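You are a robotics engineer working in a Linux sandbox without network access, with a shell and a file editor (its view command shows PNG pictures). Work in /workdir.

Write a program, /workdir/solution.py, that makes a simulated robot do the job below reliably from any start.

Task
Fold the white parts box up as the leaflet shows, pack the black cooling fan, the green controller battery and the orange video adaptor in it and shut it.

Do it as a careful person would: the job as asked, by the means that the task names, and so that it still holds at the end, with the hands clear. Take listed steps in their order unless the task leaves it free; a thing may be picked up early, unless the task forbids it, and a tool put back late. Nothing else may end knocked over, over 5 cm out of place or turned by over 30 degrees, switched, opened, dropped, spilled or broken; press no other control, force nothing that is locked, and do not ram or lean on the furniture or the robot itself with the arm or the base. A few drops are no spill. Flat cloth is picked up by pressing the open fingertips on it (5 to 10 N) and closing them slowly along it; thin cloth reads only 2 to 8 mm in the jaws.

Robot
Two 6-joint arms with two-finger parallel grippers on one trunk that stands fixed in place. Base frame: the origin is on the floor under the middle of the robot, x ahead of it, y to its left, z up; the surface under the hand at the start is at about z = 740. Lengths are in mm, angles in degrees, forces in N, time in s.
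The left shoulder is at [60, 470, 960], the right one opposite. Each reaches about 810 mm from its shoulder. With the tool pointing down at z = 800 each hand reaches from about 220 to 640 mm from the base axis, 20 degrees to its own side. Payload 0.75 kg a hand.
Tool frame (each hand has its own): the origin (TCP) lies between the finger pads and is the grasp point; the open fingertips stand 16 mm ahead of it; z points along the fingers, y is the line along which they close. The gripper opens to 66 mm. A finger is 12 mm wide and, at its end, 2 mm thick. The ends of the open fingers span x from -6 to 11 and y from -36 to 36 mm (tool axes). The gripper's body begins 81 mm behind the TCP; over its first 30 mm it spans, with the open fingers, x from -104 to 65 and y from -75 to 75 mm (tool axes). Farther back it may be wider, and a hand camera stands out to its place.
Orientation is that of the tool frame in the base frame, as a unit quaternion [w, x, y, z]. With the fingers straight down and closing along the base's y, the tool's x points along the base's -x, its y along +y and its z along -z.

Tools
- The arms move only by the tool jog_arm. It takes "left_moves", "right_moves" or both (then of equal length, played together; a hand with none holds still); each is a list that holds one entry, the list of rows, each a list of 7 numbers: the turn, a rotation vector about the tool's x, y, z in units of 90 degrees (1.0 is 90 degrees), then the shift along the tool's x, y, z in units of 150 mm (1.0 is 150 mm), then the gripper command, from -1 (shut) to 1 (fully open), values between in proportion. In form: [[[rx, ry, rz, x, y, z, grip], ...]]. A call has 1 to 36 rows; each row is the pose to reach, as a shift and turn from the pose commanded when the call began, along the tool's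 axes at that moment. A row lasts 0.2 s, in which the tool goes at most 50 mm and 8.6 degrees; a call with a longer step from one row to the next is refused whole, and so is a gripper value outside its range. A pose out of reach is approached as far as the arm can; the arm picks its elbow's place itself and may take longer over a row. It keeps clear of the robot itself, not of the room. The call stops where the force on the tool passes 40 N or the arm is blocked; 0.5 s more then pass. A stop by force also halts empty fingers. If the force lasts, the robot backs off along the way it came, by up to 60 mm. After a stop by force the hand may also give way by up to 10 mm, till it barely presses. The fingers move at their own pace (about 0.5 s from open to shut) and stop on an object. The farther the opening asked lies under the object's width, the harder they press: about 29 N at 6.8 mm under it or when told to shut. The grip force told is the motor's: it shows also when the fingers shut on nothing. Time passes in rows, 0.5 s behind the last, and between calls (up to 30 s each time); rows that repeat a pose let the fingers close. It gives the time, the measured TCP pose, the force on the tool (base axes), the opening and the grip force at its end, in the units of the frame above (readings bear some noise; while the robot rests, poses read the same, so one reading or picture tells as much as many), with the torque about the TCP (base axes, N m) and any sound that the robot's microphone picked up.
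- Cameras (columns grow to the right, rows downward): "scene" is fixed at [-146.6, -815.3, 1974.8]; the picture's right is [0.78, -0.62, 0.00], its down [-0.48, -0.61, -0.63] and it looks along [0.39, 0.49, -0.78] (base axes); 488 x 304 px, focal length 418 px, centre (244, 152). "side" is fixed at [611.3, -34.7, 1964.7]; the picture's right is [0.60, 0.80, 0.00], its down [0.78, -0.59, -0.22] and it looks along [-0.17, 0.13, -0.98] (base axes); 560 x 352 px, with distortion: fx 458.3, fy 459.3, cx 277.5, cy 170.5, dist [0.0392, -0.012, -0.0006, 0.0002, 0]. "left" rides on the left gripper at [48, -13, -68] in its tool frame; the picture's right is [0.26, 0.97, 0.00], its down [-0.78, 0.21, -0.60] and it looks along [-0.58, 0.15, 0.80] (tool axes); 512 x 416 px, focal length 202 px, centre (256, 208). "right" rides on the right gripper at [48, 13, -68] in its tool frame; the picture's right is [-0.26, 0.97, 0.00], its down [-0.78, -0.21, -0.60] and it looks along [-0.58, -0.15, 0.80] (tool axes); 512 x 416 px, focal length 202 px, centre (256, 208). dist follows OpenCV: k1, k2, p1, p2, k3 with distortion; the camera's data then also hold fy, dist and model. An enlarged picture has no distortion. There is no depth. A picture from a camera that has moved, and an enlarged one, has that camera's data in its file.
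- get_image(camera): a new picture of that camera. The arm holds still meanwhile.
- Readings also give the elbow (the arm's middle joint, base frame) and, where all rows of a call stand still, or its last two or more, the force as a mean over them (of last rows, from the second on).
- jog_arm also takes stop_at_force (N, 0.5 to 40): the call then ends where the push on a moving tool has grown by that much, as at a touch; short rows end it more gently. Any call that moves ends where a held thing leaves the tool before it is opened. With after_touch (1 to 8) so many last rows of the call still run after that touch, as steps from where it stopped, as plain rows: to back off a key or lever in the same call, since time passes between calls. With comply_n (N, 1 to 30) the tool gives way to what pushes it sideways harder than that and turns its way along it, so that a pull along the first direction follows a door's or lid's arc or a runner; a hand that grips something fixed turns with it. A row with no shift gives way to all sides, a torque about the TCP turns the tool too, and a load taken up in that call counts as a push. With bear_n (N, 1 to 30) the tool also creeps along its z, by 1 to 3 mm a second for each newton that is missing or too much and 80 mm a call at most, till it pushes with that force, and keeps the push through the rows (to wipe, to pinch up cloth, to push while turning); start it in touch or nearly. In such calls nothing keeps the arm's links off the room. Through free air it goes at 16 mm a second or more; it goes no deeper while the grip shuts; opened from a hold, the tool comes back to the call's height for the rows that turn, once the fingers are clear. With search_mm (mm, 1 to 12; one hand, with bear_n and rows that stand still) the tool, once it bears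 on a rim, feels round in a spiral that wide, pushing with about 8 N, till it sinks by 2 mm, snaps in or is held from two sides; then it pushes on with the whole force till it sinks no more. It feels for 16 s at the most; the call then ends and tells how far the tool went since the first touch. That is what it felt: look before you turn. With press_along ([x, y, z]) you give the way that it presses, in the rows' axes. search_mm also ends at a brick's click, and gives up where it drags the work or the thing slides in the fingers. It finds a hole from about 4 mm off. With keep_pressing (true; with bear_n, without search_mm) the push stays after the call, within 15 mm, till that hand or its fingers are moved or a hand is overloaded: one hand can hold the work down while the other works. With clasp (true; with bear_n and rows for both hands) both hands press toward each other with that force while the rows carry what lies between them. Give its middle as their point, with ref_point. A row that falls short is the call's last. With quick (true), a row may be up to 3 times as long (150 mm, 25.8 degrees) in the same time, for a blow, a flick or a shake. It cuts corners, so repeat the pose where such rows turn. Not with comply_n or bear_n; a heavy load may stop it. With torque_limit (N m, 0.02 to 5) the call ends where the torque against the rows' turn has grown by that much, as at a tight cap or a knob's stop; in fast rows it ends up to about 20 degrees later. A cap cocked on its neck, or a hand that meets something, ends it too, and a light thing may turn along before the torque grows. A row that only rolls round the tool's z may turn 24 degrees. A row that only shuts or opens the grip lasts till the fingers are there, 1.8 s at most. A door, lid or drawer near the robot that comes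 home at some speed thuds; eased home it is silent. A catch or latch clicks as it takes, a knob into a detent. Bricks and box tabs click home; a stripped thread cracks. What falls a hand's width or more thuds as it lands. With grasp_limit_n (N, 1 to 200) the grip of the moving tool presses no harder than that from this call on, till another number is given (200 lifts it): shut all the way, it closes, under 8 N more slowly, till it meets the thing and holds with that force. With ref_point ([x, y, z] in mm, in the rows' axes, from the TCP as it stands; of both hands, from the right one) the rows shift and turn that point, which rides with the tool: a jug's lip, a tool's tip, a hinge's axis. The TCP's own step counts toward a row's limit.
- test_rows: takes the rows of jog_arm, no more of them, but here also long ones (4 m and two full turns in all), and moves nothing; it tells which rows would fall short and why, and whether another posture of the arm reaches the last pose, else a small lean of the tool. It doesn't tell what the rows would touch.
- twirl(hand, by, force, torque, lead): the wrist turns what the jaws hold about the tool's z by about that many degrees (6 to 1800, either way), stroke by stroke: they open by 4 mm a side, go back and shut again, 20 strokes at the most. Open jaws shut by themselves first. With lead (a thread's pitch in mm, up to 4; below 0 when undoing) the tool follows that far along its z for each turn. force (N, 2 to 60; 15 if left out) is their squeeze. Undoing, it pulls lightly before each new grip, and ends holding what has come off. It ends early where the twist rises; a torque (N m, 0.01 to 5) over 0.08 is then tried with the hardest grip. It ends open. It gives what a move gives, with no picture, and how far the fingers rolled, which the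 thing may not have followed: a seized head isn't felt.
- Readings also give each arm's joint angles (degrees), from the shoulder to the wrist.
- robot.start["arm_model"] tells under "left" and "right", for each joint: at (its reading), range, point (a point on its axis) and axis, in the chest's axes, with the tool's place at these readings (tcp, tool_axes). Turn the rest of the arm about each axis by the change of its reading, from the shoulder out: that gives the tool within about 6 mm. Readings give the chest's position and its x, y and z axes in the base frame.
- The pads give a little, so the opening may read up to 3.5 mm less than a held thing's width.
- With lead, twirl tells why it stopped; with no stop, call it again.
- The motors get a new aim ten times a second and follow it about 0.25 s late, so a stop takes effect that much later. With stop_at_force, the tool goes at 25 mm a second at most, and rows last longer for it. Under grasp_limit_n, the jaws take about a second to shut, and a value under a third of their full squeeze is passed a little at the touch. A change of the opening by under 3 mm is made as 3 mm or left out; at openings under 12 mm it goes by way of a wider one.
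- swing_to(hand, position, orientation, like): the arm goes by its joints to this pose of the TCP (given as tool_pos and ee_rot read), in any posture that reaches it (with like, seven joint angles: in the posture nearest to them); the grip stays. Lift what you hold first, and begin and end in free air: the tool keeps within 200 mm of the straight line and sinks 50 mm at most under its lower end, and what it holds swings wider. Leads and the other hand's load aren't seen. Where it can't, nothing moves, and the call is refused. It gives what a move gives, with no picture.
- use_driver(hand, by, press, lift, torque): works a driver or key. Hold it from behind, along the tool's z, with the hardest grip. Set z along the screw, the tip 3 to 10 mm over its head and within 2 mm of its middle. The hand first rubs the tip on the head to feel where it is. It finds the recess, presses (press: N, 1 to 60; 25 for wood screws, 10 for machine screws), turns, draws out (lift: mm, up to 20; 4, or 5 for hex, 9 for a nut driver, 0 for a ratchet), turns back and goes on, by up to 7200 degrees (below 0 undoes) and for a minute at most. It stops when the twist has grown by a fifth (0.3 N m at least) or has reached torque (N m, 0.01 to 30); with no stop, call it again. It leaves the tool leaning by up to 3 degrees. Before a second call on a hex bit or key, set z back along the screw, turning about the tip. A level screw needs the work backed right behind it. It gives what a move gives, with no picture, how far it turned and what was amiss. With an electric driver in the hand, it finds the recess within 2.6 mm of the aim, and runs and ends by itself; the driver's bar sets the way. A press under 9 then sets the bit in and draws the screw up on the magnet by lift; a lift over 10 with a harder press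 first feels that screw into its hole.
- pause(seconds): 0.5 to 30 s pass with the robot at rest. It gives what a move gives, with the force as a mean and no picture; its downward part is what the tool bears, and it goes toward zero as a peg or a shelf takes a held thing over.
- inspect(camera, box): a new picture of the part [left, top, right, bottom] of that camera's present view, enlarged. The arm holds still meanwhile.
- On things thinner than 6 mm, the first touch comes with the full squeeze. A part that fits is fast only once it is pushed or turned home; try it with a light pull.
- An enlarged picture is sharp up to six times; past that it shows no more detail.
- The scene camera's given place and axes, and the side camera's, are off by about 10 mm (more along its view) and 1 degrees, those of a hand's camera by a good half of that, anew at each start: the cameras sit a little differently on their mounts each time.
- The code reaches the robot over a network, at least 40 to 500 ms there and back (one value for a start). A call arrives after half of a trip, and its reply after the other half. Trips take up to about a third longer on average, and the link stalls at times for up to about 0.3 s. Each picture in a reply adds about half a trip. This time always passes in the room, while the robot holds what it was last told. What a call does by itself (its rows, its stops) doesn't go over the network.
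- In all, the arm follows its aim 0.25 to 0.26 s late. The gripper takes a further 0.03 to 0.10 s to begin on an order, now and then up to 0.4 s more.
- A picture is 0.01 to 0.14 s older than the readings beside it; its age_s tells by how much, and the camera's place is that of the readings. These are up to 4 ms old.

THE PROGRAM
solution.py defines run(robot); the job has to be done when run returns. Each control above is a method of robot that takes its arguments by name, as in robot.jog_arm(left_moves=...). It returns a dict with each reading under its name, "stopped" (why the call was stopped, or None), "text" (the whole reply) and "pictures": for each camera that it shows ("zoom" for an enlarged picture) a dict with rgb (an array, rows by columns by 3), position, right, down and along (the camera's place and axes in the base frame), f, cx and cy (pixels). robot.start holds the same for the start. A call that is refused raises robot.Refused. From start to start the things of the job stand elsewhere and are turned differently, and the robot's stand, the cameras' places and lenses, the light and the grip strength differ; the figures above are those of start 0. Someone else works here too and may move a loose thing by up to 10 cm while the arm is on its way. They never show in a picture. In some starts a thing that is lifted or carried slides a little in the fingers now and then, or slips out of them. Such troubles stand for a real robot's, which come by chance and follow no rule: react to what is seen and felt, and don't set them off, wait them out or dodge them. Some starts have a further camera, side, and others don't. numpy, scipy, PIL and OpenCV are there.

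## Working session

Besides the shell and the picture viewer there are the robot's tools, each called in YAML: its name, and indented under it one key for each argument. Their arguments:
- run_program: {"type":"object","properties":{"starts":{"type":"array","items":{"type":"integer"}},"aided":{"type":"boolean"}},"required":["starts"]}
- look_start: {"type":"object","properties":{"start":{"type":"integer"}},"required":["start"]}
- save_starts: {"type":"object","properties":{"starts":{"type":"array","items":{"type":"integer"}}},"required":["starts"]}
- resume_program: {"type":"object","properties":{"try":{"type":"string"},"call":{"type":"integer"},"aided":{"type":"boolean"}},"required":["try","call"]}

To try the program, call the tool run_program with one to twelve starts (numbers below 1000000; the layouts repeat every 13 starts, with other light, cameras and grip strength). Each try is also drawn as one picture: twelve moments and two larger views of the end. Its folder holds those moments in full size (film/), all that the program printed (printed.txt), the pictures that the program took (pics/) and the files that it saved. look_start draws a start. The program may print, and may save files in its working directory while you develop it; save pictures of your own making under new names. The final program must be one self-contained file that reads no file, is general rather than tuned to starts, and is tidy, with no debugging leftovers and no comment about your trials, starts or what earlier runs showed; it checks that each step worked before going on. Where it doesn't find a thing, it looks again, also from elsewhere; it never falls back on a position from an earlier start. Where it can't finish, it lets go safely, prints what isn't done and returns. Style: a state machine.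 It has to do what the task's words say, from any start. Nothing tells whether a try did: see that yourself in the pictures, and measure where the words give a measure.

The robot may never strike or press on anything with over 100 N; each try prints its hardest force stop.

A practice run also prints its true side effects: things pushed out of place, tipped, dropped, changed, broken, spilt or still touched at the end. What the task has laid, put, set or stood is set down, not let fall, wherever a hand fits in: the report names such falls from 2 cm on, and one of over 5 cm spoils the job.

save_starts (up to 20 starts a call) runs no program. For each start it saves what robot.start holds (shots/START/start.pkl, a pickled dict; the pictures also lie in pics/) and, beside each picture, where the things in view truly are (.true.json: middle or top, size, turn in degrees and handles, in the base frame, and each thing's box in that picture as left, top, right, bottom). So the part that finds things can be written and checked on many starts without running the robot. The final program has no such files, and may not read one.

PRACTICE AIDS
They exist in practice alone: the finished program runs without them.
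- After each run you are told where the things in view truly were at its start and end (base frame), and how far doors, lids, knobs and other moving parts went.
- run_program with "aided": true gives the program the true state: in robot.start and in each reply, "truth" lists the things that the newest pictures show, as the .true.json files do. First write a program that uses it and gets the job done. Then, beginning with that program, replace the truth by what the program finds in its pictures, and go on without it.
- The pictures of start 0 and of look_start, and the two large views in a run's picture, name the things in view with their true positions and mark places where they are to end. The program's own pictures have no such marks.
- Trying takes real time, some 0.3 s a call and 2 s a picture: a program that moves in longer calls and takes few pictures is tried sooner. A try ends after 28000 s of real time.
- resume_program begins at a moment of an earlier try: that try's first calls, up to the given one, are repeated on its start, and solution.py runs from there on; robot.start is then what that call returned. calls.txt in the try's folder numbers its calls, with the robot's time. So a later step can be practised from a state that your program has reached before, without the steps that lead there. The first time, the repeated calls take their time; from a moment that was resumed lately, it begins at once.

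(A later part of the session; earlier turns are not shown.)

```bash
cd /workdir; cat src/f_stage.py src/g_fold.py
```

```text
# ---------------------------------------------------------------- bringing the box within reach

STRETCH = 555.0     # with its wrist farther out than this, an arm is too straight to work well
FULL_STRETCH = 572.0
CELL = vec(15, 15, 5)
LATTICE = np.stack(np.meshgrid(np.arange(240, 616, 15.0), np.arange(-105, 421, 15.0), np.arange(0, 360, 5.0),
                               indexing='ij'), -1)

# One way to do a part of a job: the arm, how it goes about it, and its poses in the box's axes. Where both arms work,
# side is the way, in those axes, that has to point to this arm's side. A job lists the ways for each of its parts.
Way = collections.namedtuple('Way', 'arm how poses side stretch', defaults=[None, STRETCH])


def in_box_axes(steps):
    return [(tip - Z * TABLE, axes) for tip, axes, *_ in steps]


def feasible(rig, way, places):
    """For each place (x, y, yaw) of the box: whether the arm can go through the poses."""
    arm, turns = way.arm, Rotation.from_euler('z', places[:, 2:], degrees=True).as_matrix()
    middles, spheres = np.c_[places[:, :2], np.full(len(places), TABLE)], hand_spheres(arm.side, 40)[10:]
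    live, last = np.arange(len(places)), None
    if way.side is not None:
        live = live[(turns @ way.side)[:, 1] * arm.side > 0.7]
    for tip, axes in way.poses:
        if not len(live):
            break
        tips, R = middles[live] + turns[live] @ tip, turns[live] @ axes
        tools = tips - R @ TIP
        q = arm.true.estimate(tools, R, way.stretch)
        good = (arm.true.margin(q) > 5) & (q[:, 4] > 14) & (np.abs(q[:, 5]) < 162)
        good &= (tips[:, 1] < TABLE_END - 30) & (tips[:, 0] < rig.far_limit + 5)
        good &= rig.room_gap(arm, tools[:, None] + spheres[:, :3] @ R.transpose(0, 2, 1), spheres[:, 3]) > 6
        if last is not None:
            good &= np.abs(q - last).max(1) < 100
        live, last = live[good], q[good]
    return np.isin(np.arange(len(places)), live)


def suits(rig, job, among):
    """Those of these places on the lattice at which the job can be done."""
    for part in job:
        done = np.zeros_like(among)
        for way in part:
            left = among & ~done
            if left.any():
                done[left] = feasible(rig, way, LATTICE[left])
        among = done
    return among


def footprint(box, job=()):
    """The outline, in its own axes, of the box and of the room that the fingers need for the job."""
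    tips = [tip[:2] + 36 * rot(Z, angle)[:2, 0] for part in job for tip, _ in part[0].poses if tip[2] < 40
            for angle in range(0, 360, 90)]
    return cv2.convexHull(np.float32([*box.placed(0, 0, 0).spheres()[:, :2], *tips]))[:, 0]


def distance_to(item, outline, places):
    """For each place of the box: how far the thing's middle lies outside that outline."""
    (x, y), yaw = np.moveaxis(item.middle[:2] - places[..., :2], -1, 0), places[..., 2]
    normals, extents = convex(outline)
    return (np.stack([x * cos(yaw) + y * sin(yaw), y * cos(yaw) - x * sin(yaw)], -1) @ normals.T - extents).max(-1)


def on_free_table(rig):
    """The places on the lattice at which the box lies clear of the stand and of what stands round the work place."""
    def extent(places):
        (u, v), yaw = footprint(rig.box).T, places[..., 2:]
        x, y = places[..., :1] + u * cos(yaw) - v * sin(yaw), places[..., 1:2] + u * sin(yaw) + v * cos(yaw)
        return np.stack([-x.min(-1), x.max(-1), -y.min(-1), places[..., 1]], -1)

    limits = np.maximum((-STAND_FRONT - 10, rig.far_limit - 5, 190, TABLE_END - 80), extent(rig.box.place) + 2)
    return (extent(LATTICE) <= limits).all(-1)


def cell(places):
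    index = np.round((places - LATTICE[0, 0, 0]) / CELL).astype(int)
    index[..., 2] %= LATTICE.shape[2]
    return tuple(np.moveaxis(np.clip(index, 0, np.array(LATTICE.shape[:3]) - 1), -1, 0))


def shrunk(mask, axes=(0, 1, 2)):
    return np.all([np.roll(mask, step, axis) for axis in axes for step in (-1, 1)], 0) & mask


def spread_costs(costs, moves):
    """For each place on the lattice: the least sum of the way to another place and the cost there.
    moves: for each step (axis, sign) on the lattice, the places from which it can be taken."""
    before = None
    while not np.array_equal(costs, before):
        before = costs
        for (axis, sign), able in moves.items():
            costs = np.where(able, np.minimum(costs, np.roll(costs, -sign, axis) + (15, 15, 10)[axis]), costs)
    return costs


def clear_of_box(box, arm, tip, axes):
    """Whether the gripper's body keeps clear of the box."""
    body = hand_spheres(arm.side, 40)[10:]
    return gap(np.c_[tip + (body[:, :3] - TIP) @ axes.T, body[:, 3]], box.spheres()) > 0


def holds(rig):
    """The ways to slide the box: pinching a wall that stands (how is None), or else pushing at an edge (how is the
    way of the push)."""
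    box, found = rig.box.placed(0, 0, 0), []
    frames = box.frames()
    for (name, u), v, hand in itertools.product((('side+', 111), ('side-', -111)), (0, -35, 35), (1, -1)):
        if 45 < box.angle[name] < 115:
            found.append((None, frames[name][0] @ (u, v, CARD / 2) + frames[name][1], frame(-Z, X * hand)))
    edges = (('side+', (131, 44), X), ('side-', (-131, 44), -X), ('flap', (0, 301), Y), ('inner', (0, -171), -Y))
    for (name, point, out), lean, hand in itertools.product(edges * (not found), (0, -20, 20, -40, 40), (1, -1)):
        rim = frames[name][0] @ (*point, CARD) + frames[name][1] - Z * TABLE
        tip = rim * (1, 1, 0) + out * (5 + rim[2] * np.tan(np.radians(max(lean + 15, 0)))) + Z * 5 * sin(abs(lean))
        found.append((-out, tip + Z * TABLE, frame(out * sin(lean) - Z * cos(lean), np.cross(Z, out) * hand)))
    return [Way(arm, how, in_box_axes([(tip, axes), (tip + Z * 50, axes)]), None, STRETCH if how is None else FULL_STRETCH - 6)
            for how, tip, axes in found for arm in rig.arms if clear_of_box(box, arm, tip, axes)]


def slide_box(rig, hold, place):
    arm, (tip, axes), start, end = hold.arm, hold.poses[0], rig.box, rig.box.placed(*place)
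    rig.park(rig.other(arm))
    if hold.how is None:
        rig.reach(arm, start.at(*tip) + Z * 50, start.axes @ axes)
        rig.play(Path(arm).to(grip=38).to(start.at(*tip), speed=80).to(grip=0, rows=2).wait(0.4).by(Z * 2), grasp_limit_n=200)
        path = Path(arm).to(end.at(*tip) + Z * 2, end.axes @ axes, speed=70, turn=15).wait(0.2)
        path.to(end.at(*tip), grip=30, rows=3).wait(0.4)
    else:
        behind = start.at(*tip - 10 * hold.how)
        rig.reach(arm, behind + Z * 50, start.axes @ axes)
        path = Path(arm).to(grip=54).to(behind + Z * 5, speed=80).to(behind, speed=25).to(push=-5 * Z)
        path.to(end.at(*tip), speed=50).wait(0.2).to(end.at(*tip - 8 * hold.how), push=np.zeros(3), rows=2)
    rig.box = end
    rig.play(path.by(Z * 50))
    survey(rig, arm)


def best_slide(rig, grasps, costs):
    """The straight slide that lowers the cost most, as the hold and the box's new place; or None.
    grasps: each hold with the places on the lattice at which it works."""
    here, slides = rig.box.place, []
    better = costs < costs[cell(here)] - 25
    for hold, works in grasps:
        moves, left = LATTICE[better & works] - here, costs[better & works]
        moves[:, 2] = wrap(moves[:, 2])
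        good = np.ones(len(moves), bool)
        if hold.how is not None:
            way = rig.box.axes @ hold.how
            straight = way * np.maximum(moves @ way, 0)[:, None]
            good, moves = (np.abs(moves - straight) <= (9, 9, 2.5)).all(1), straight
        for share in np.linspace(0.05, 1, 20):
            good &= works[cell(here + moves * share)] | (np.abs(moves * share) < CELL).all(1)
        score = left[good] + 0.5 * np.abs(moves[good] * (1, 1, 2)).sum(1)
        slides += [(score[i], hold, moves[good][i]) for i in np.argsort(score)[:5]]
    for _, hold, move in sorted(slides, key=lambda slide: slide[0]):
        if feasible(rig, hold, here + move * np.linspace(0, 1, 13)[:, None]).all():
            return hold, here + move
    return None


def plan_slide(rig, job, later):
    """What to do next to get the box to where the job can be done with room to spare, and the later ones too if
    that may be: the things to clear away first, and the slide (None if nothing is better than staying)."""
    here, free = rig.box.place, on_free_table(rig)
    near = np.all(np.abs(wrap(LATTICE - here, vec(1e4, 1e4, 360))) <= CELL * (1, 1, 0.5), -1)
    fits = still = suits(rig, job, free)
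    roomy = shrunk(fits, (0, 1))
    goals = np.where(fits, 1000 - 450 * roomy - 200 * shrunk(roomy, (0, 1)) - 250 * shrunk(fits) - 100 * shrunk(shrunk(fits)), np.inf)
    for other in later:
        still = suits(rig, other, still)
        goals += 120 * ~still + 120 * ~shrunk(still)
    grasps = [(hold, suits(rig, [[hold]], free | near)) for hold in holds(rig)]
    moves = {(axis, sign): np.any([works for hold, works in grasps if hold.how is None or sign * (rig.box.axes @ hold.how)[axis] > 0.7]
                                  + [np.zeros_like(free)], 0) for axis in range(3) for sign in (-1, 1)}
    loose, sliding, working = loose_items(rig), footprint(rig.box), footprint(rig.box, job)
    passing = {item: near | (distance_to(item, sliding, LATTICE) > min(50, distance_to(item, sliding, here))) for item in loose}
    staying = {item: distance_to(item, working, LATTICE) > 42 for item in loose}
    best = np.inf, None, None, None
    for count in range(len(loose) + 1):
        for cleared in itertools.combinations(loose, count):
            if goals.min() + 450 * count < best[0]:
                through, at = (np.all([free | near] + [masks[item] for item in loose if item not in cleared], 0)
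                               for masks in (passing, staying))
                costs = spread_costs(np.where(at, goals, np.inf), {step: able & through for step, able in moves.items()})
                best = min(best, (costs[cell(here)] + 450 * count, cleared, costs, through), key=lambda plan: plan[0])
    _, cleared, costs, through = best
    if costs is None:
        raise Failed('there is no place for the box where it can be worked on')
    return cleared, best_slide(rig, [(hold, works & through) for hold, works in grasps
                                     if feasible(rig, hold, here[None])[0]], costs)


def loose_items(rig):
    return [item for item in rig.items.values() if not item.inside(rig.box)]


def ways_here(rig, job, slack=0.0):
    """The ways to do the job's parts, if the box lies right for it even when it shifts by that much; else None."""
    places = rig.box.place + slack * np.array([(0, 0, 0), (1, 0, 0.15), (-1, 0, -0.15), (0, 1, -0.15), (0, -1, 0.15)])
    ways = [next((way for way in part if feasible(rig, way, places).all()), None) for part in job]
    room = all(distance_to(item, footprint(rig.box, job), places).min() > 30 for item in loose_items(rig))
    return ways if room and all(ways) else None


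def stage(rig, job, later=()):
    """Slides the box, if need be, to where the job can be done. Gives the way to do each of its parts."""
    for attempt in range(12):
        ways = ways_here(rig, job, 9) or (attempt == 0 and ways_here(rig, job, 3))
        if ways:
            return ways
        cleared, slide = plan_slide(rig, job, later)
        if cleared:
            clear_away(rig, min(cleared, key=lambda item: item.middle[1]).name)
        elif slide:
            slide_box(rig, *slide)
        else:
            break
    ways = ways_here(rig, job, 3) or ways_here(rig, job)
    if not ways:
        raise Failed('the box cannot be brought to where it can be worked on')
    return ways


def hover(rig, arm, tip, axes):
    """Takes the hand to that pose over its work, and checks from there where the box lies."""
    rig.reach(arm, tip, axes)
    view, before = rig.view(arm), rig.box
    box, count, share = fit_box(view, before, {}, 0, 0)
    if count > 50 and share > 0.5:
        rig.box = before.placed(*box.place)
    else:
        survey(rig, arm)
        if np.abs(rig.box.place - before.place).max() > 6:
            raise Failed('the box has been moved')
        rig.reach(arm, tip, axes)


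# ---------------------------------------------------------------- folding at a crease that lies on the table

INNER, OUTER = -1, 1        # the finger toward the middle of the box, and the other one
FLARE = 0.08                # a finger's inner face leans outward by this slope
CRANK = 42.0                # the most that the hand leans over the box
DRAW = 0.25
STEEP = 32.0                # from this angle on, a flap's edge slides up a closing finger
LENGTHS = {'side+': 44.5, 'side-': 44.5, 'wing+': 37.1, 'wing-': 37.1, 'flap': 36.5,
           'front': 45.1, 'top': 6.7, 'inner': 42.6}


class Crease:
    """A crease that lies on the table, as a frame to work in: outward from it, and height. A positive tilt leans the
    hand over the box."""

    def __init__(self, box, name, hand=1, lean=0.0):
        _, crease, way, _ = PANELS[name]
        self.box, self.name, self.hand, self.lean = box, name, hand, lean
        self.angle = max(0, box.folded(name))
        self.room = 3.5 if name == 'inner' and self.angle < 50 else 27.0 if self.angle < 50 else 45.0
        self.out = box.axes @ (*way, 0)
        self.origin = box.at(*crease)

    def at(self, out, height):
        return self.origin + self.out * out + Z * height

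    def axes(self, tilt):
        upright = frame(self.out * sin(tilt) - Z * cos(tilt), self.hand * (self.out * cos(tilt) + Z * sin(tilt)))
        return upright @ rot(Y, self.lean)

    def finger(self, which, opening):
        return TIP + Y * self.hand * which * opening / 2

    def pose(self, which, place, tilt, opening):
        """The hand's pose that has the tip of that finger at the place."""
        return place + self.axes(tilt) @ (TIP - self.finger(which, opening)), self.axes(tilt)

    def profile(self, angle):
        """The outer face of what hangs on the crease, folded by that angle: points (outward, height)."""
        riders = {name: self.box.angle[name] for name in ('top', 'inner') if self.name == 'front'}
        start, heading, points = vec(0, CARD / 2), 0.0, []
        for name, bend in {self.name: angle, **riders}.items():
            heading += bend
            way, face = vec(cos(heading), sin(heading)), vec(sin(heading), -cos(heading)) * CARD / 2
            points += [start + face + way * length for length in np.linspace(0, LENGTHS[name], 90)]
            start = start + way * LENGTHS[name]
        return np.array(points)

    def seen_by_hand(self, angle, inside, tilt):
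        """With the inner fingertip on the card so far inside the crease: for each point of the profile the opening
        at which the outer finger meets it, and how far up that finger."""
        points = self.profile(angle) - (-inside, CARD)
        up = points @ (-sin(tilt), cos(tilt))
        return points @ (cos(tilt), sin(tilt)) - FLARE * np.maximum(up, 0), up

    def opening(self, angle, inside, tilt):
        across, up = self.seen_by_hand(angle, inside, tilt)
        return across[up >= min(0, up.max() - 1)].max()

    def rolling(self, inside, tilt, most):
        """The angles, tilts and openings by which the flap goes up without sliding on the outer finger."""
        across, up = self.seen_by_hand(self.angle, inside, tilt)
        point, tilts = across.argmax(), np.arange(tilt, most + 0.1, 0.5)
        steps = []
        for angle in np.arange(self.angle, 180, 2.0):
            seen = np.array([self.seen_by_hand(angle, inside, now) for now in tilts])[:, :, point]
            best = np.abs(seen[:, 1] - up[point]).argmin()
            steps.append((angle, tilts[best], seen[best, 0]))
            if best == len(tilts) - 1 or angle - tilts[best] > 70:
                break
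        return np.array(steps)


def flap_job(rig, name):
    def poses(hand):
        crease = Crease(Box(0, 0, 0), name, hand)
        steps = ((18, 95, 0, OPEN), (18, 0, -5, OPEN), (18, 0, CRANK / 2, OPEN), (18, 0, CRANK, 55), (27, 0, CRANK, 15))
        return in_box_axes(crease.pose(INNER, crease.at(-inside, height), *rest) for inside, height, *rest in steps)

    return [[Way(arm, hand, poses(hand)) for arm in rig.arms for hand in (1, -1)]]


def heel(tilt):
    """How high a fingertip's inner edge stands when the finger leans on the card by that tilt."""
    return Z * 2.6 * (max(tilt, 0) / 45) ** 2.6


def come_down(rig, arm, crease, out, height, tilt, opening):
    """Brings the outer fingertip down to that place from above the flap."""
    above = crease.profile(crease.angle)[:, 1].max() + 14
    rig.play(Path(arm).to(*crease.pose(OUTER, crease.at(out, above), tilt, opening), grip=opening)
             .to(*crease.pose(OUTER, crease.at(out, height), tilt, opening), speed=70))


def land_level(rig, arm, crease):
    """Sets the open fingers down, one on the card and one just over the table outside its edge, and levels them by
    touch. Gives the hand's tilt."""
    inner, outer, level = crease.finger(INNER, OPEN), crease.finger(OUTER, OPEN), -np.degrees(CARD / OPEN)
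    profile = crease.profile(crease.angle)
    out = profile[:, 0].max() + 4
    come_down(rig, arm, crease, out, 6, level - 2, OPEN)
    if crease.name == 'front':
        out = (profile[:, 0] - FLARE * profile[:, 1]).max()
        rig.go(arm, *crease.pose(OUTER, crease.at(out - 1, 6), level - 2, OPEN), rows=2)
    rig.play(Path(arm).by(-6 * Z, speed=25).to(push=-14 * Z).wait(0.2))
    table = arm.at(outer)[2] - TABLE
    rig.play(Path(arm).to(*crease.pose(OUTER, crease.at(out, table + 2.3), level + 2, OPEN), rows=3).wait(0.2))
    card = arm.at(inner)[2] - TABLE
    tilt = np.degrees((table + 0.2 - card) / OPEN)
    for _ in range(3):
        rig.play(Path(arm).to(*crease.pose(INNER, crease.at(out - OPEN, card), tilt, OPEN), rows=2))
        gap = arm.at(outer)[2] - arm.at(inner)[2] + card - table
        if abs(gap - 0.15) < 0.2:
            break
        tilt -= np.degrees((gap - 0.15) / OPEN)
    rig.note('level', table, card - CARD, 'gap', gap)
    if crease.name == 'inner':
        opening = LENGTHS['inner'] + crease.room
        tilt *= OPEN / opening
        rig.play(Path(arm).to(grip=OPEN - 8).to(*crease.pose(INNER, crease.at(-crease.room, card), tilt, opening), grip=opening,
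                                                 push=-9 * Z, rows=6).wait(0.4))
        rig.log('drawn', arm); rig.slip(arm, crease)
    return tilt


def land(rig, arm, crease):
    """Sets the hand down astride the raised flap, its inner finger on the card. The outer finger nudges the flap
    first, which lines the box up with the hand. Gives how far inside the crease the inner finger stands."""
    profile = crease.profile(crease.angle)
    edge = (profile[:, 0] - FLARE * profile[:, 1]).max() + 0.3
    opening = min(OPEN, edge + crease.room)
    come_down(rig, arm, crease, profile[:, 0].max() + 7, CARD + 3, 0, min(OPEN, opening + 20))
    rig.play(Path(arm).to(*crease.pose(OUTER, crease.at(edge - 4, CARD + 3), 0, opening), grip=opening, rows=4))
    crease.origin += crease.out * ((arm.at(crease.finger(OUTER, opening)) - crease.origin) @ crease.out - edge)
    rig.log('nudged', arm); rig.slip(arm, crease)
    rig.play(Path(arm).to(*crease.pose(OUTER, crease.at(edge, CARD), 0, opening), rows=2).to(push=-14 * Z))
    rig.play(Path(arm).by(Z * np.clip((arm.at() - arm.goal())[2], -2, 2)))
    return opening - edge


def bearing(crease, tilt):
    """The push on the pinning finger. A leaning finger slips, so the hand then draws the box inward too, and the
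    table's friction holds it against the other finger."""
    return -(18 + tilt / 8) * (Z + crease.out * np.clip(tilt / 50, 0, 0.1 if crease.name == 'inner' else DRAW))


def let_go(rig, arm, crease):
    """Lets the flap spring back against the opening hand, and lifts the hand off."""
    first, tilt = arm.opening, np.degrees(np.arcsin(arm.axes[:, 2] @ crease.out))
    pin = arm.at(crease.finger(INNER, first)) - heel(tilt)
    path = Path(arm).to(grip=first).to(*crease.pose(INNER, pin + heel(tilt), tilt, first), push=-8 * Z)
    for share in np.linspace(0, 1, 7)[1:]:
        now, opening = tilt + (min(tilt, 15) - tilt) * share, first + (OPEN - first) * min(1, 1.3 * share)
        path.to(*crease.pose(INNER, pin + heel(now), now, opening), grip=opening)
    rig.play(path.by(Z * 75, push=np.zeros(3)), grasp_limit_n=200)
    rig.log('released', arm)


def scoop(rig, arm, crease, squeeze, seconds):
    """Lifts a flap that lies low: one finger pins the card, and the other takes the flap's edge up by friction as
    the hand leans over."""
    tilt = 0.0
    if crease.angle < 9:
        tilt = land_level(rig, arm, crease)
    else:
        land(rig, arm, crease)
    pinning = crease.finger(INNER, arm.grip)
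    rig.play(Path(arm).to(push=bearing(crease, 0)).to(grip=0), grasp_limit_n=squeeze)
    rig.log('closed', arm)
    if crease.name == 'front':
        crease.box.angle['inner'] = max(crease.box.angle['inner'], 88 - crease.box.angle['top'])
    inside = arm.opening + 1 - crease.opening(crease.angle, 0, -3)
    if inside > 0:
        pin = arm.at(crease.finger(INNER, arm.opening))
        pin[2], path = arm.goal(pinning)[2], Path(arm)
        steps = crease.rolling(inside, tilt, CRANK)
        for now in np.linspace(tilt, steps[-1, 1], int((steps[-1, 1] - tilt) / 4) + 2)[1:]:
            opening = np.interp(now, steps[:, 1], steps[:, 2])
            path.to(*crease.pose(INNER, pin + heel(now), now, opening), push=bearing(crease, now))
        rig.play(path.wait(seconds))
        rig.note('planned', steps[-1], 'inside', inside); rig.slip(arm, crease)
        rig.log('cranked', arm)
    let_go(rig, arm, crease)


def fold_over(rig, arm, crease, goal, most, seconds):
    """Folds a flap that stands well off the table on to the goal: one finger pins the card, and the other closes on
    the flap while the hand leans over, to that tilt at most."""
    inside = land(rig, arm, crease)
    pin, path = arm.goal(crease.finger(INNER, arm.grip)), Path(arm).to(push=bearing(crease, 0))
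    for angle in np.linspace(crease.angle, goal, int((goal - crease.angle) / 5) + 4):
        tilt = np.interp(angle, (max(crease.angle, goal - 55), goal), (0, most))
        opening = crease.opening(angle, inside, tilt)
        path.to(*crease.pose(INNER, pin + heel(tilt), tilt, opening), grip=opening - 1.5, push=bearing(crease, tilt))
    with contextlib.suppress(Stopped):
        rig.play(path.wait(0.6))
    rig.note('planned', goal, 'inside', inside, 'w', opening)
    rig.log('folded', arm); rig.slip(arm, crease)
    rig.pause(seconds)
    let_go(rig, arm, crease)


def fold_flap(rig, name, goal, lean, later):
    """One stroke toward folding a flap so far that it rests where it should; tells whether it went to the goal."""
    (arm, hand, *_), = stage(rig, flap_job(rig, name), later)
    rig.park(rig.other(arm))
    crease = Crease(rig.box, name, hand)
    hover(rig, arm, crease.at(10, 95), crease.axes(0))
    crease = Crease(rig.box, name, hand)
    rig.log(f'--- {name} {arm.name} {hand} at {crease.angle:.0f}')
    whole = crease.angle >= (50 if goal > 110 else STEEP)
    highest = 0.66 * goal + 6 if whole else 76 if crease.angle >= STEEP else 56
    rig.doubts = {name: (max(0, crease.angle - 20), highest), **({'inner': (70, 110)} if name == 'front' else {})}
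    if crease.angle < STEEP:
        scoop(rig, arm, crease, *((11, 1) if crease.angle < 9 else (8, 4)))
    else:
        fold_over(rig, arm, crease, *((goal, lean, 2) if whole else (105, 24, 1)))
    rig.box.fold(name, highest - 18)
    survey(rig, arm)
    return whole
```

```bash
cd /workdir; cat src/h_ears.py src/i_front.py src/j_lid.py
```

```text
# ---------------------------------------------------------------- the ears

def finger_corners(side, heights):
    """The corners of one finger's cross-sections, from its tip, in the tool's axes."""
    return np.array([(x, side * y, -s) for s in heights
                     for x in (-5.2 - 0.324 * s, 5 + 0.213 * s) for y in (FLARE * s, 2 + 0.414 * s)])


def ear_steps(box, name, hand, goal):
    """The hand's poses and openings that sweep an ear in with one finger while the other pins the card. The hand
    leans at first, so that the fingertip pushes, low and far from the crease."""
    side, (u, v), box = PANELS[name][0], np.sign(PANELS[name][1]), box.placed(*box.middle[:2], box.yaw)
    pin, leaning, steps = box.at(30 * u, 101 * v, CARD), box.angle[side], []
    corners = finger_corners(hand, (0, 18, 36))
    for angle in np.linspace(box.angle[name], goal, int((goal - box.angle[name]) / 7) + 2):
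        box.angle[name], box.angle[side] = angle, np.interp(angle, (0, 40), (leaning, 88))
        R, t = box.frames()[name]
        outward, lean = unit(R[:, 2] * (-1, -1, 0)), np.interp(angle, (30, 110), (20, 0))
        along = 73.2 + np.interp(angle, (0, 60, 135), (38, 30, 33))
        face = tip = (R @ (92 * u, along * v, 0) + t) * (1, 1, 0) + Z * (pin[2] + 3)
        for _ in range(3):
            across = unit(tip - pin)
            axes = rot(across, -lean * u * v) @ frame(across * across[2] - Z, across * hand)
            sunk = ((face + corners @ axes.T - t) @ R[:, 2]).max()
            tip = face + outward * sunk / -(outward @ R[:, 2])
        opening = min(np.linalg.norm(tip - pin), OPEN)
        steps.append((pin + across * opening / 2 + Z * 5 * sin(lean), axes, opening))
    return steps


def ear_job(rig, name):
    def poses(hand):
        steps = ear_steps(rig.box.placed(0, 0, 0), name, hand, 146)
        return in_box_axes((tip + Z * lift, axes) for (tip, axes, _), lift in
                           ((steps[0], 80), (steps[0], 0), (steps[len(steps) // 2], 0), (steps[-1], 0), (steps[-1], 60)))

    return [[Way(arm, hand, poses(hand)) for arm in rig.arms for hand in (1, -1)]]


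def tuck_ear(rig, name, goal, later):
    """Folds an ear in so far that it rests where it should."""
    (arm, hand, *_), = stage(rig, ear_job(rig, name), later)
    rig.park(rig.other(arm))
    tip, axes, _ = ear_steps(rig.box, name, hand, goal)[0]
    hover(rig, arm, tip + Z * 80, axes)
    rig.log(f'--- {name} {arm.name} {hand} at {rig.box.angle[name]:.0f}')
    (tip, axes, opening), *steps = ear_steps(rig.box, name, hand, goal)
    rig.doubts = {name: (max(-10, rig.box.angle[name] - 10), 100)}
    aside = tip + axes[:, 1] * hand * 8
    path = Path(arm).to(aside + Z * 55, axes, grip=OPEN).to(aside + Z * 8, speed=70).to(tip + Z * 5, grip=opening + 2, rows=2)
    path.to(tip, speed=25).to(push=-17 * Z)
    for tip, axes, opening in steps:
        path.to(tip, axes, grip=opening)
    rig.play(path.wait(0.4))
    rig.log('swept', arm)
    rig.pause(2)
    path = Path(arm)
    for tip, axes, opening in reversed(steps[len(steps) * 2 // 5:-1]):
        path.to(tip, axes, grip=opening)
    rig.play(path.by(Z * 60, push=np.zeros(3)))
    rig.log('released', arm)
    rig.box.fold(name, 0.66 * (goal - 20))
    survey(rig, arm)


# ---------------------------------------------------------------- rolling the inner wall in

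def on_inner(angles, along):
    """The point (outward, height) on the inner wall so far from its crease, for these angles of the front wall, its
    top and the inner wall."""
    headings = np.cumsum(angles)
    ways = np.c_[cos(headings), sin(headings)]
    return (0, CARD / 2) + vec(LENGTHS['front'], LENGTHS['top'], along) @ ways + ways[2, ::-1] * (1, -1) * CARD / 2


def roll_steps(box, hand, lean):
    """The steps that roll the inner wall in. The outer finger pushes the front wall upright and holds it; the inner
    one takes the inner wall down behind the ears."""
    crease, steps = Crease(box, 'front', hand), []
    front, *rest = (box.angle[name] for name in ('front', 'top', 'inner'))

    def add(point, tilt, opening, inward=0.0, down=0.0):
        crease.lean = lean * np.interp(tilt, (-CRANK, 0), (0.4, 1))
        steps.append((*crease.pose(OUTER, crease.at(*point), tilt, opening), opening, -inward * crease.out - down * Z))

    def wall(angle):
        return vec(cos(angle), sin(angle)) * 38 + vec(sin(angle), 1 - cos(angle)) * CARD / 2

    for off in ((18, 45), (18, 0)):
        add(wall(front) + off, -CRANK, OPEN)
    for share in np.linspace(0, 1, 4):
        add(wall(front + (93 - front) * share), -CRANK, OPEN, 7 * share, 2 * share)
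    add(wall(93), -CRANK, 42, 7, 2)
    for share in np.linspace(0, 1, 11):
        angles = vec(90, *(rest + (vec(76, 104) - rest) * share))
        point, heading = on_inner(angles, 28), angles.sum()
        off = CARD / 2 + np.interp(heading, (175, 190, 205, 220), (0, 2, 2, 0))
        across = point - (off, 24)
        tilt = np.clip(np.degrees(np.arctan2(across[1], -across[0])), -2, CRANK)
        opening = -across[0] / cos(tilt)
        add((off, point[1] - opening * sin(tilt)), -tilt, opening - 1, np.interp(heading, (165, 185, 205, 230), (6, 0, 0, 5)), 7)
    return steps


def press(rig, arm, force, seconds):
    """Lets the robot itself creep down till it presses with that force."""
    down = (-Z @ arm.command[1]).tolist()
    rows = [[0] * 6 + [arm.grip / 33 - 1]] * int(5 * seconds)
    rig.call('jog_arm', **{arm.name + '_moves': [rows]}, bear_n=force, press_along=down)
    rig.log('pressed', arm)
    rig.restate(arm)
    arm.stay()


def bear(rig, arm, force):
    """Presses down till the motors read about that force."""
    rig.go(arm, push=-force * Z)
    for _ in range(3):
        if abs(force - arm.force[2]) < 3:
            break
        arm.trim = arm.trim - arm.give(arm.goal_q)[:, 2] * np.clip(0.7 * (force - arm.force[2]), -8, 8)
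        rig.go(arm)


def leaning(box, lean, hand):
    """The axes of a hand that closes across the box and leans toward the lid's side by that angle."""
    return box.axes @ frame(-Y * sin(lean) - Z * cos(lean), X * hand)


def pinning_ways(arm, v, leans, side):
    """The ways to hold the card down there with the shut fingers."""
    return [Way(arm, None, [(vec(0, v, CARD + 4 * sin(abs(lean)) + lift), leaning(Box(0, 0, 0), lean, hand)) for lift in (0, 70)], side)
            for lean in leans for hand in (1, -1)]


def hold_down(rig, way, force):
    arm, (tip, axes) = way.arm, way.poses[0]
    tip = rig.box.at(*tip)
    rig.reach(arm, tip + Z * 70, rig.box.axes @ axes)
    rig.play(Path(arm).to(tip + Z * 6, grip=0, speed=80).to(tip, speed=25))
    bear(rig, arm, force)
    rig.log('held', arm)


def let_up(rig, arm):
    arm.trim = np.zeros(6)
    rig.play(Path(arm).to(push=np.zeros(3)).by(Z * 70))


def follow(rig, arm, steps, **options):
    """Comes down by the first two steps, and goes through the others."""
    (above, axes, opening, _), (beside, *_), *steps = steps
    rig.reach(arm, above, axes)
    rig.play(Path(arm).to(grip=opening).to(beside, speed=80))
    path = Path(arm)
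    for tip, axes, opening, push in steps:
        path.to(tip, axes, grip=opening, push=push, rows=2 + int(abs(opening - path.grip) / 4))
    rig.play(path, **options)


def open_and_lift(rig, arm, crease):
    """Lets go of the rolled wall so that it can spring open freely if it has not caught."""
    wall = arm.at(crease.finger(OUTER, arm.opening))
    path = Path(arm).to(grip=arm.opening, push=np.zeros(3))
    path.to(*crease.pose(OUTER, wall + crease.out * 2, -8, OPEN), grip=OPEN, rows=8).wait(0.4)
    rig.play(path.by(Z * 22 + crease.out * 6).by(Z * 55 + crease.out * 14), grasp_limit_n=200)


def roll_job(rig):
    """The arm on the front wall's side rolls it, and the other one holds the lid down."""
    worker, box = rig.right if cos(rig.box.yaw) > 0 else rig.left, rig.box.placed(0, 0, 0)
    rolling = [Way(worker, (hand, lean), in_box_axes([steps[i] for i in (0, 1, 5, 10, 14, -1)]), -Y)
               for lean in (0, -15, 15, -30, 30) for hand in (-1, 1) for steps in [roll_steps(box, hand, lean)]]
    return [rolling, pinning_ways(rig.other(worker), 170, (0, 20, 35), Y)]


def roll_wall(rig):
    """Rolls the inner wall in over the ears and presses it till its tabs click into the floor."""
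    (arm, how, *_), holding = stage(rig, roll_job(rig))
    rig.log(f'--- roll {arm.name} {how}')
    rig.park(arm)
    hold_down(rig, holding, 17)
    hover(rig, arm, *roll_steps(rig.box, *how)[0][:2])
    crease, rig.clicks = Crease(rig.box, 'front', *how), 0
    rig.doubts = {'front': (40, 92), 'inner': (70, 182), 'side+': (74, 92), 'side-': (74, 92)}
    follow(rig, arm, roll_steps(rig.box, *how), grasp_limit_n=200)
    rig.play(Path(arm).to(grip=0).wait(0.6))
    rig.log('pinched', arm)
    rig.play(Path(arm).to(None, crease.axes(-5), rows=3).wait(0.2), grasp_limit_n=12)
    with contextlib.suppress(Stopped):
        rig.play(Path(arm).to(push=-12 * Z).wait(0.4).to(None, crease.axes(6), rows=8).wait(1), grasp_limit_n=200)
    rig.log('rocked', arm)
    open_and_lift(rig, arm, crease)
    for name in ('side+', 'side-', 'front', 'front ear+', 'front ear-'):
        rig.box.fold(name, 88)
    rig.box.fold('inner', 178)
    survey(rig, arm)
    for u, force in ((0, 19), (45, 22), (-45, 22), (0, 26)):
        if rig.clicks < 2 and rig.box.folded('inner') > 150:
            ridge = rig.box.at(u, -73.2, 51)
            rig.reach(arm, ridge + Z * 35, crease.axes(0))
            rig.play(Path(arm).to(ridge + Z * 12, grip=0).wait(0.4).to(ridge, speed=25))
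            for step in (12, force):
                press(rig, arm, step, 2)
            let_up(rig, arm)
    let_up(rig, holding.arm)
    rig.park(holding.arm)
    rig.doubts = {'inner': (rig.box.folded('inner') - 20, 182)}
    survey(rig, arm)


# ---------------------------------------------------------------- the lid

def on_lid(box, back, lid, u, along, inward):
    """The point so far along the lid from its crease and so far to its inner side, for these angles."""
    return box.at(u, 76.6 + 45.1 * cos(back) + along * cos(back + lid) - inward * sin(back + lid),
                  CARD / 2 + 45.1 * sin(back) + along * sin(back + lid) + inward * cos(back + lid))


def lid_turn(box):
    """How far the lid has turned from the table."""
    return box.angle['back'] + box.angle['lid']


def lift_steps(box, side, hand):
    """The steps that lift the lid off the table by one of its wings, and let it come to rest."""
    def step(angle, opening, inward=14):
        axes = leaning(box, np.interp(angle, (0, 70), (10, -15)), hand)
        return on_lid(box, angle, 0, 82 * side, 75 + angle / 70, inward), axes, opening, np.zeros(3)

    first = max(0, box.angle['back'])
    angles = [*np.linspace(first, 70, 8), 58, 46, 38]
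    return [step(first, 30, 75), step(first, 30), *(step(angle, 0) for angle in angles), step(38, 30), step(38, 30, 80)]


def pushing(box, hand, turn):
    """The pose in which the fingers stand behind the lid when it has turned that far from the table."""
    back = np.interp(turn, (0, 60, 100), (0, 60, 91))
    along, inward = np.interp(turn, (50, 110), (105, 65)), np.interp(turn, (90, 170), (-6, -2))
    return on_lid(box, back, turn - back, 0, along, inward), leaning(box, np.interp(turn, (50, 120), (50, 35)), hand)


def push_steps(box, hand, last):
    """The steps that take the hand behind the lid and push it till it has turned that far from the table."""
    first = min(lid_turn(box), last)
    tip, axes = pushing(box, hand, first)
    edge = box.local(on_lid(box, box.angle['back'], box.angle['lid'], 0, 143, 0))
    behind = box.at(0, max(edge[1], box.local(tip)[1]) + 22, tip[2] - TABLE - 12)
    poses = [(behind + Z * 90, axes), (behind, axes)]
    poses += [pushing(box, hand, turn) for turn in np.linspace(first, last, int((last - first) / 8) + 2)]
    return [(*pose, 50, np.zeros(3)) for pose in poses]


def pushing_ways(rig, first, last):
    box = Box(0, 0, 0)
    box.fold('back', first)
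    return [Way(rig.left, hand, in_box_axes([*steps[:2], *steps[:1:-4][::-1]]), Y)
            for hand in (-1, 1) for steps in [push_steps(box, hand, last)]]


def raise_job(rig):
    """The left hand lifts the lid and pushes it up while the right one holds the floor down."""
    lifting = [Way(rig.left, how, in_box_axes(lift_steps(Box(0, 0, 0), *how)[::3]), Y)
               for how in itertools.product((-1, 1), (1, -1))]
    pinning = [way for way in pinning_ways(rig.right, -15, (-25, -15), -Y) if way.poses[0][1][0, 1] < 0]
    return [lifting, pushing_ways(rig, 16, 102), pinning]


def raise_back(rig, later):
    """Folds the back wall up, with the lid on it."""
    arm, (lifting, pushes, pinning) = rig.left, stage(rig, raise_job(rig), later)
    rig.log(f'--- raise {lifting.how} {pushes.how}')
    rig.park(rig.right)
    hover(rig, arm, *lift_steps(rig.box, *lifting.how)[0][:2])
    hold_down(rig, pinning, 17)
    if rig.box.angle['back'] < 12:
        rig.doubts = {'back': (0, 40)}
        follow(rig, arm, lift_steps(rig.box, *lifting.how), grasp_limit_n=8)
        rig.log('lifted', arm)
        rig.box.fold('back', 17)
        survey(rig, arm)
    if rig.box.angle['back'] >= 12:
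        steps, rig.doubts = push_steps(rig.box, pushes.how, 102), {'back': (10, 64), 'lid': (-4, 20)}
        follow(rig, arm, steps, grasp_limit_n=200)
        rig.log('up', arm)
        path = Path(arm).wait(1)
        for tip, axes, *_ in [*steps[-2:2:-1], *steps[1::-1]]:
            path.to(tip, axes)
        rig.play(path)
        rig.box.fold('back', 40)
    let_up(rig, rig.right)
    rig.park(rig.right)
    survey(rig, arm)


def tucking(box):
    """The right hand's poses for shutting: as a stop at the front wall, ahead of the flap, pushing it in, and holding
    it in."""
    low, high = leaning(box, -45, 1), leaning(box, -13, 1)
    return [(box.at(0, -82, 30), low), (box.at(0, -105, 58), high), (box.at(0, -71, 58), high), (box.at(0, -71, 48), high)]


def shut_job(rig):
    """The left hand pushes the lid over while the right one tucks the flap in."""
    return [pushing_ways(rig, 38, 180)[:1], [Way(rig.right, None, in_box_axes(tucking(Box(0, 0, 0))), -Y)]]


def shut_lid(rig):
    """Pushes the lid over, bends the flap in behind the front wall, and presses the lid down."""
    (left, right), ((_, hand, *_), _) = rig.arms, stage(rig, shut_job(rig))
    rig.log('--- shut')
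    rig.park(left)
    stop, axes = tucking(rig.box)[0]
    hover(rig, right, stop + rig.box.axes @ (0, -35, 50), axes)
    box, back = rig.box, rig.box.axes @ -Y
    (stop, _), ahead, (bent, _), (held, _) = tucking(box)
    rig.play(Path(right).to(stop + back * 15, grip=50).to(stop, speed=40))
    rig.doubts = {'back': (40, 94), 'lid': (0, 98)}
    follow(rig, left, push_steps(box, hand, 159), grasp_limit_n=200)
    rig.log('over', left)
    rig.play(Path(right).by(back * 23 + Z * 5, speed=60).to(*ahead))
    for short in (14, 6, 0):
        rig.go(right, bent + back * short, speed=20)
        rig.insist(right)
        rig.log('flap', right)
    rig.go(left, *pushing(box, hand, 164), rows=3)
    rig.play(Path(right).to(held, speed=20).to(push=-8 * Z))
    rig.log('pinned', right)
    rig.play(Path(left).to(*pushing(box, hand, 168), rows=3).wait(0.4).to(*pushing(box, hand, 173), rows=3).wait(0.4))
    rig.log('entered', left)
    right.trim = np.zeros(6)
    rig.play(Path(right).to(push=np.zeros(3)).by(back * 6 + Z * 3).by(back * 40).by(Z * 40))
    for turn in range(176, 190, 2):
        rig.play(Path(left).to(*pushing(box, hand, turn), rows=2).wait(0.2))
        rig.log(f'down {turn} {left.at()[2] - TABLE:.1f}', left)
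        if left.at()[2] < TABLE + 50.5:
            break
    rig.play(Path(left).wait(2).by(Z * 80, speed=50))
    box.angle.update({'back': 90, 'lid': 90, 'flap': 90, 'wing+': 90, 'wing-': 90})
    rig.park(right)
    survey(rig, left)
```

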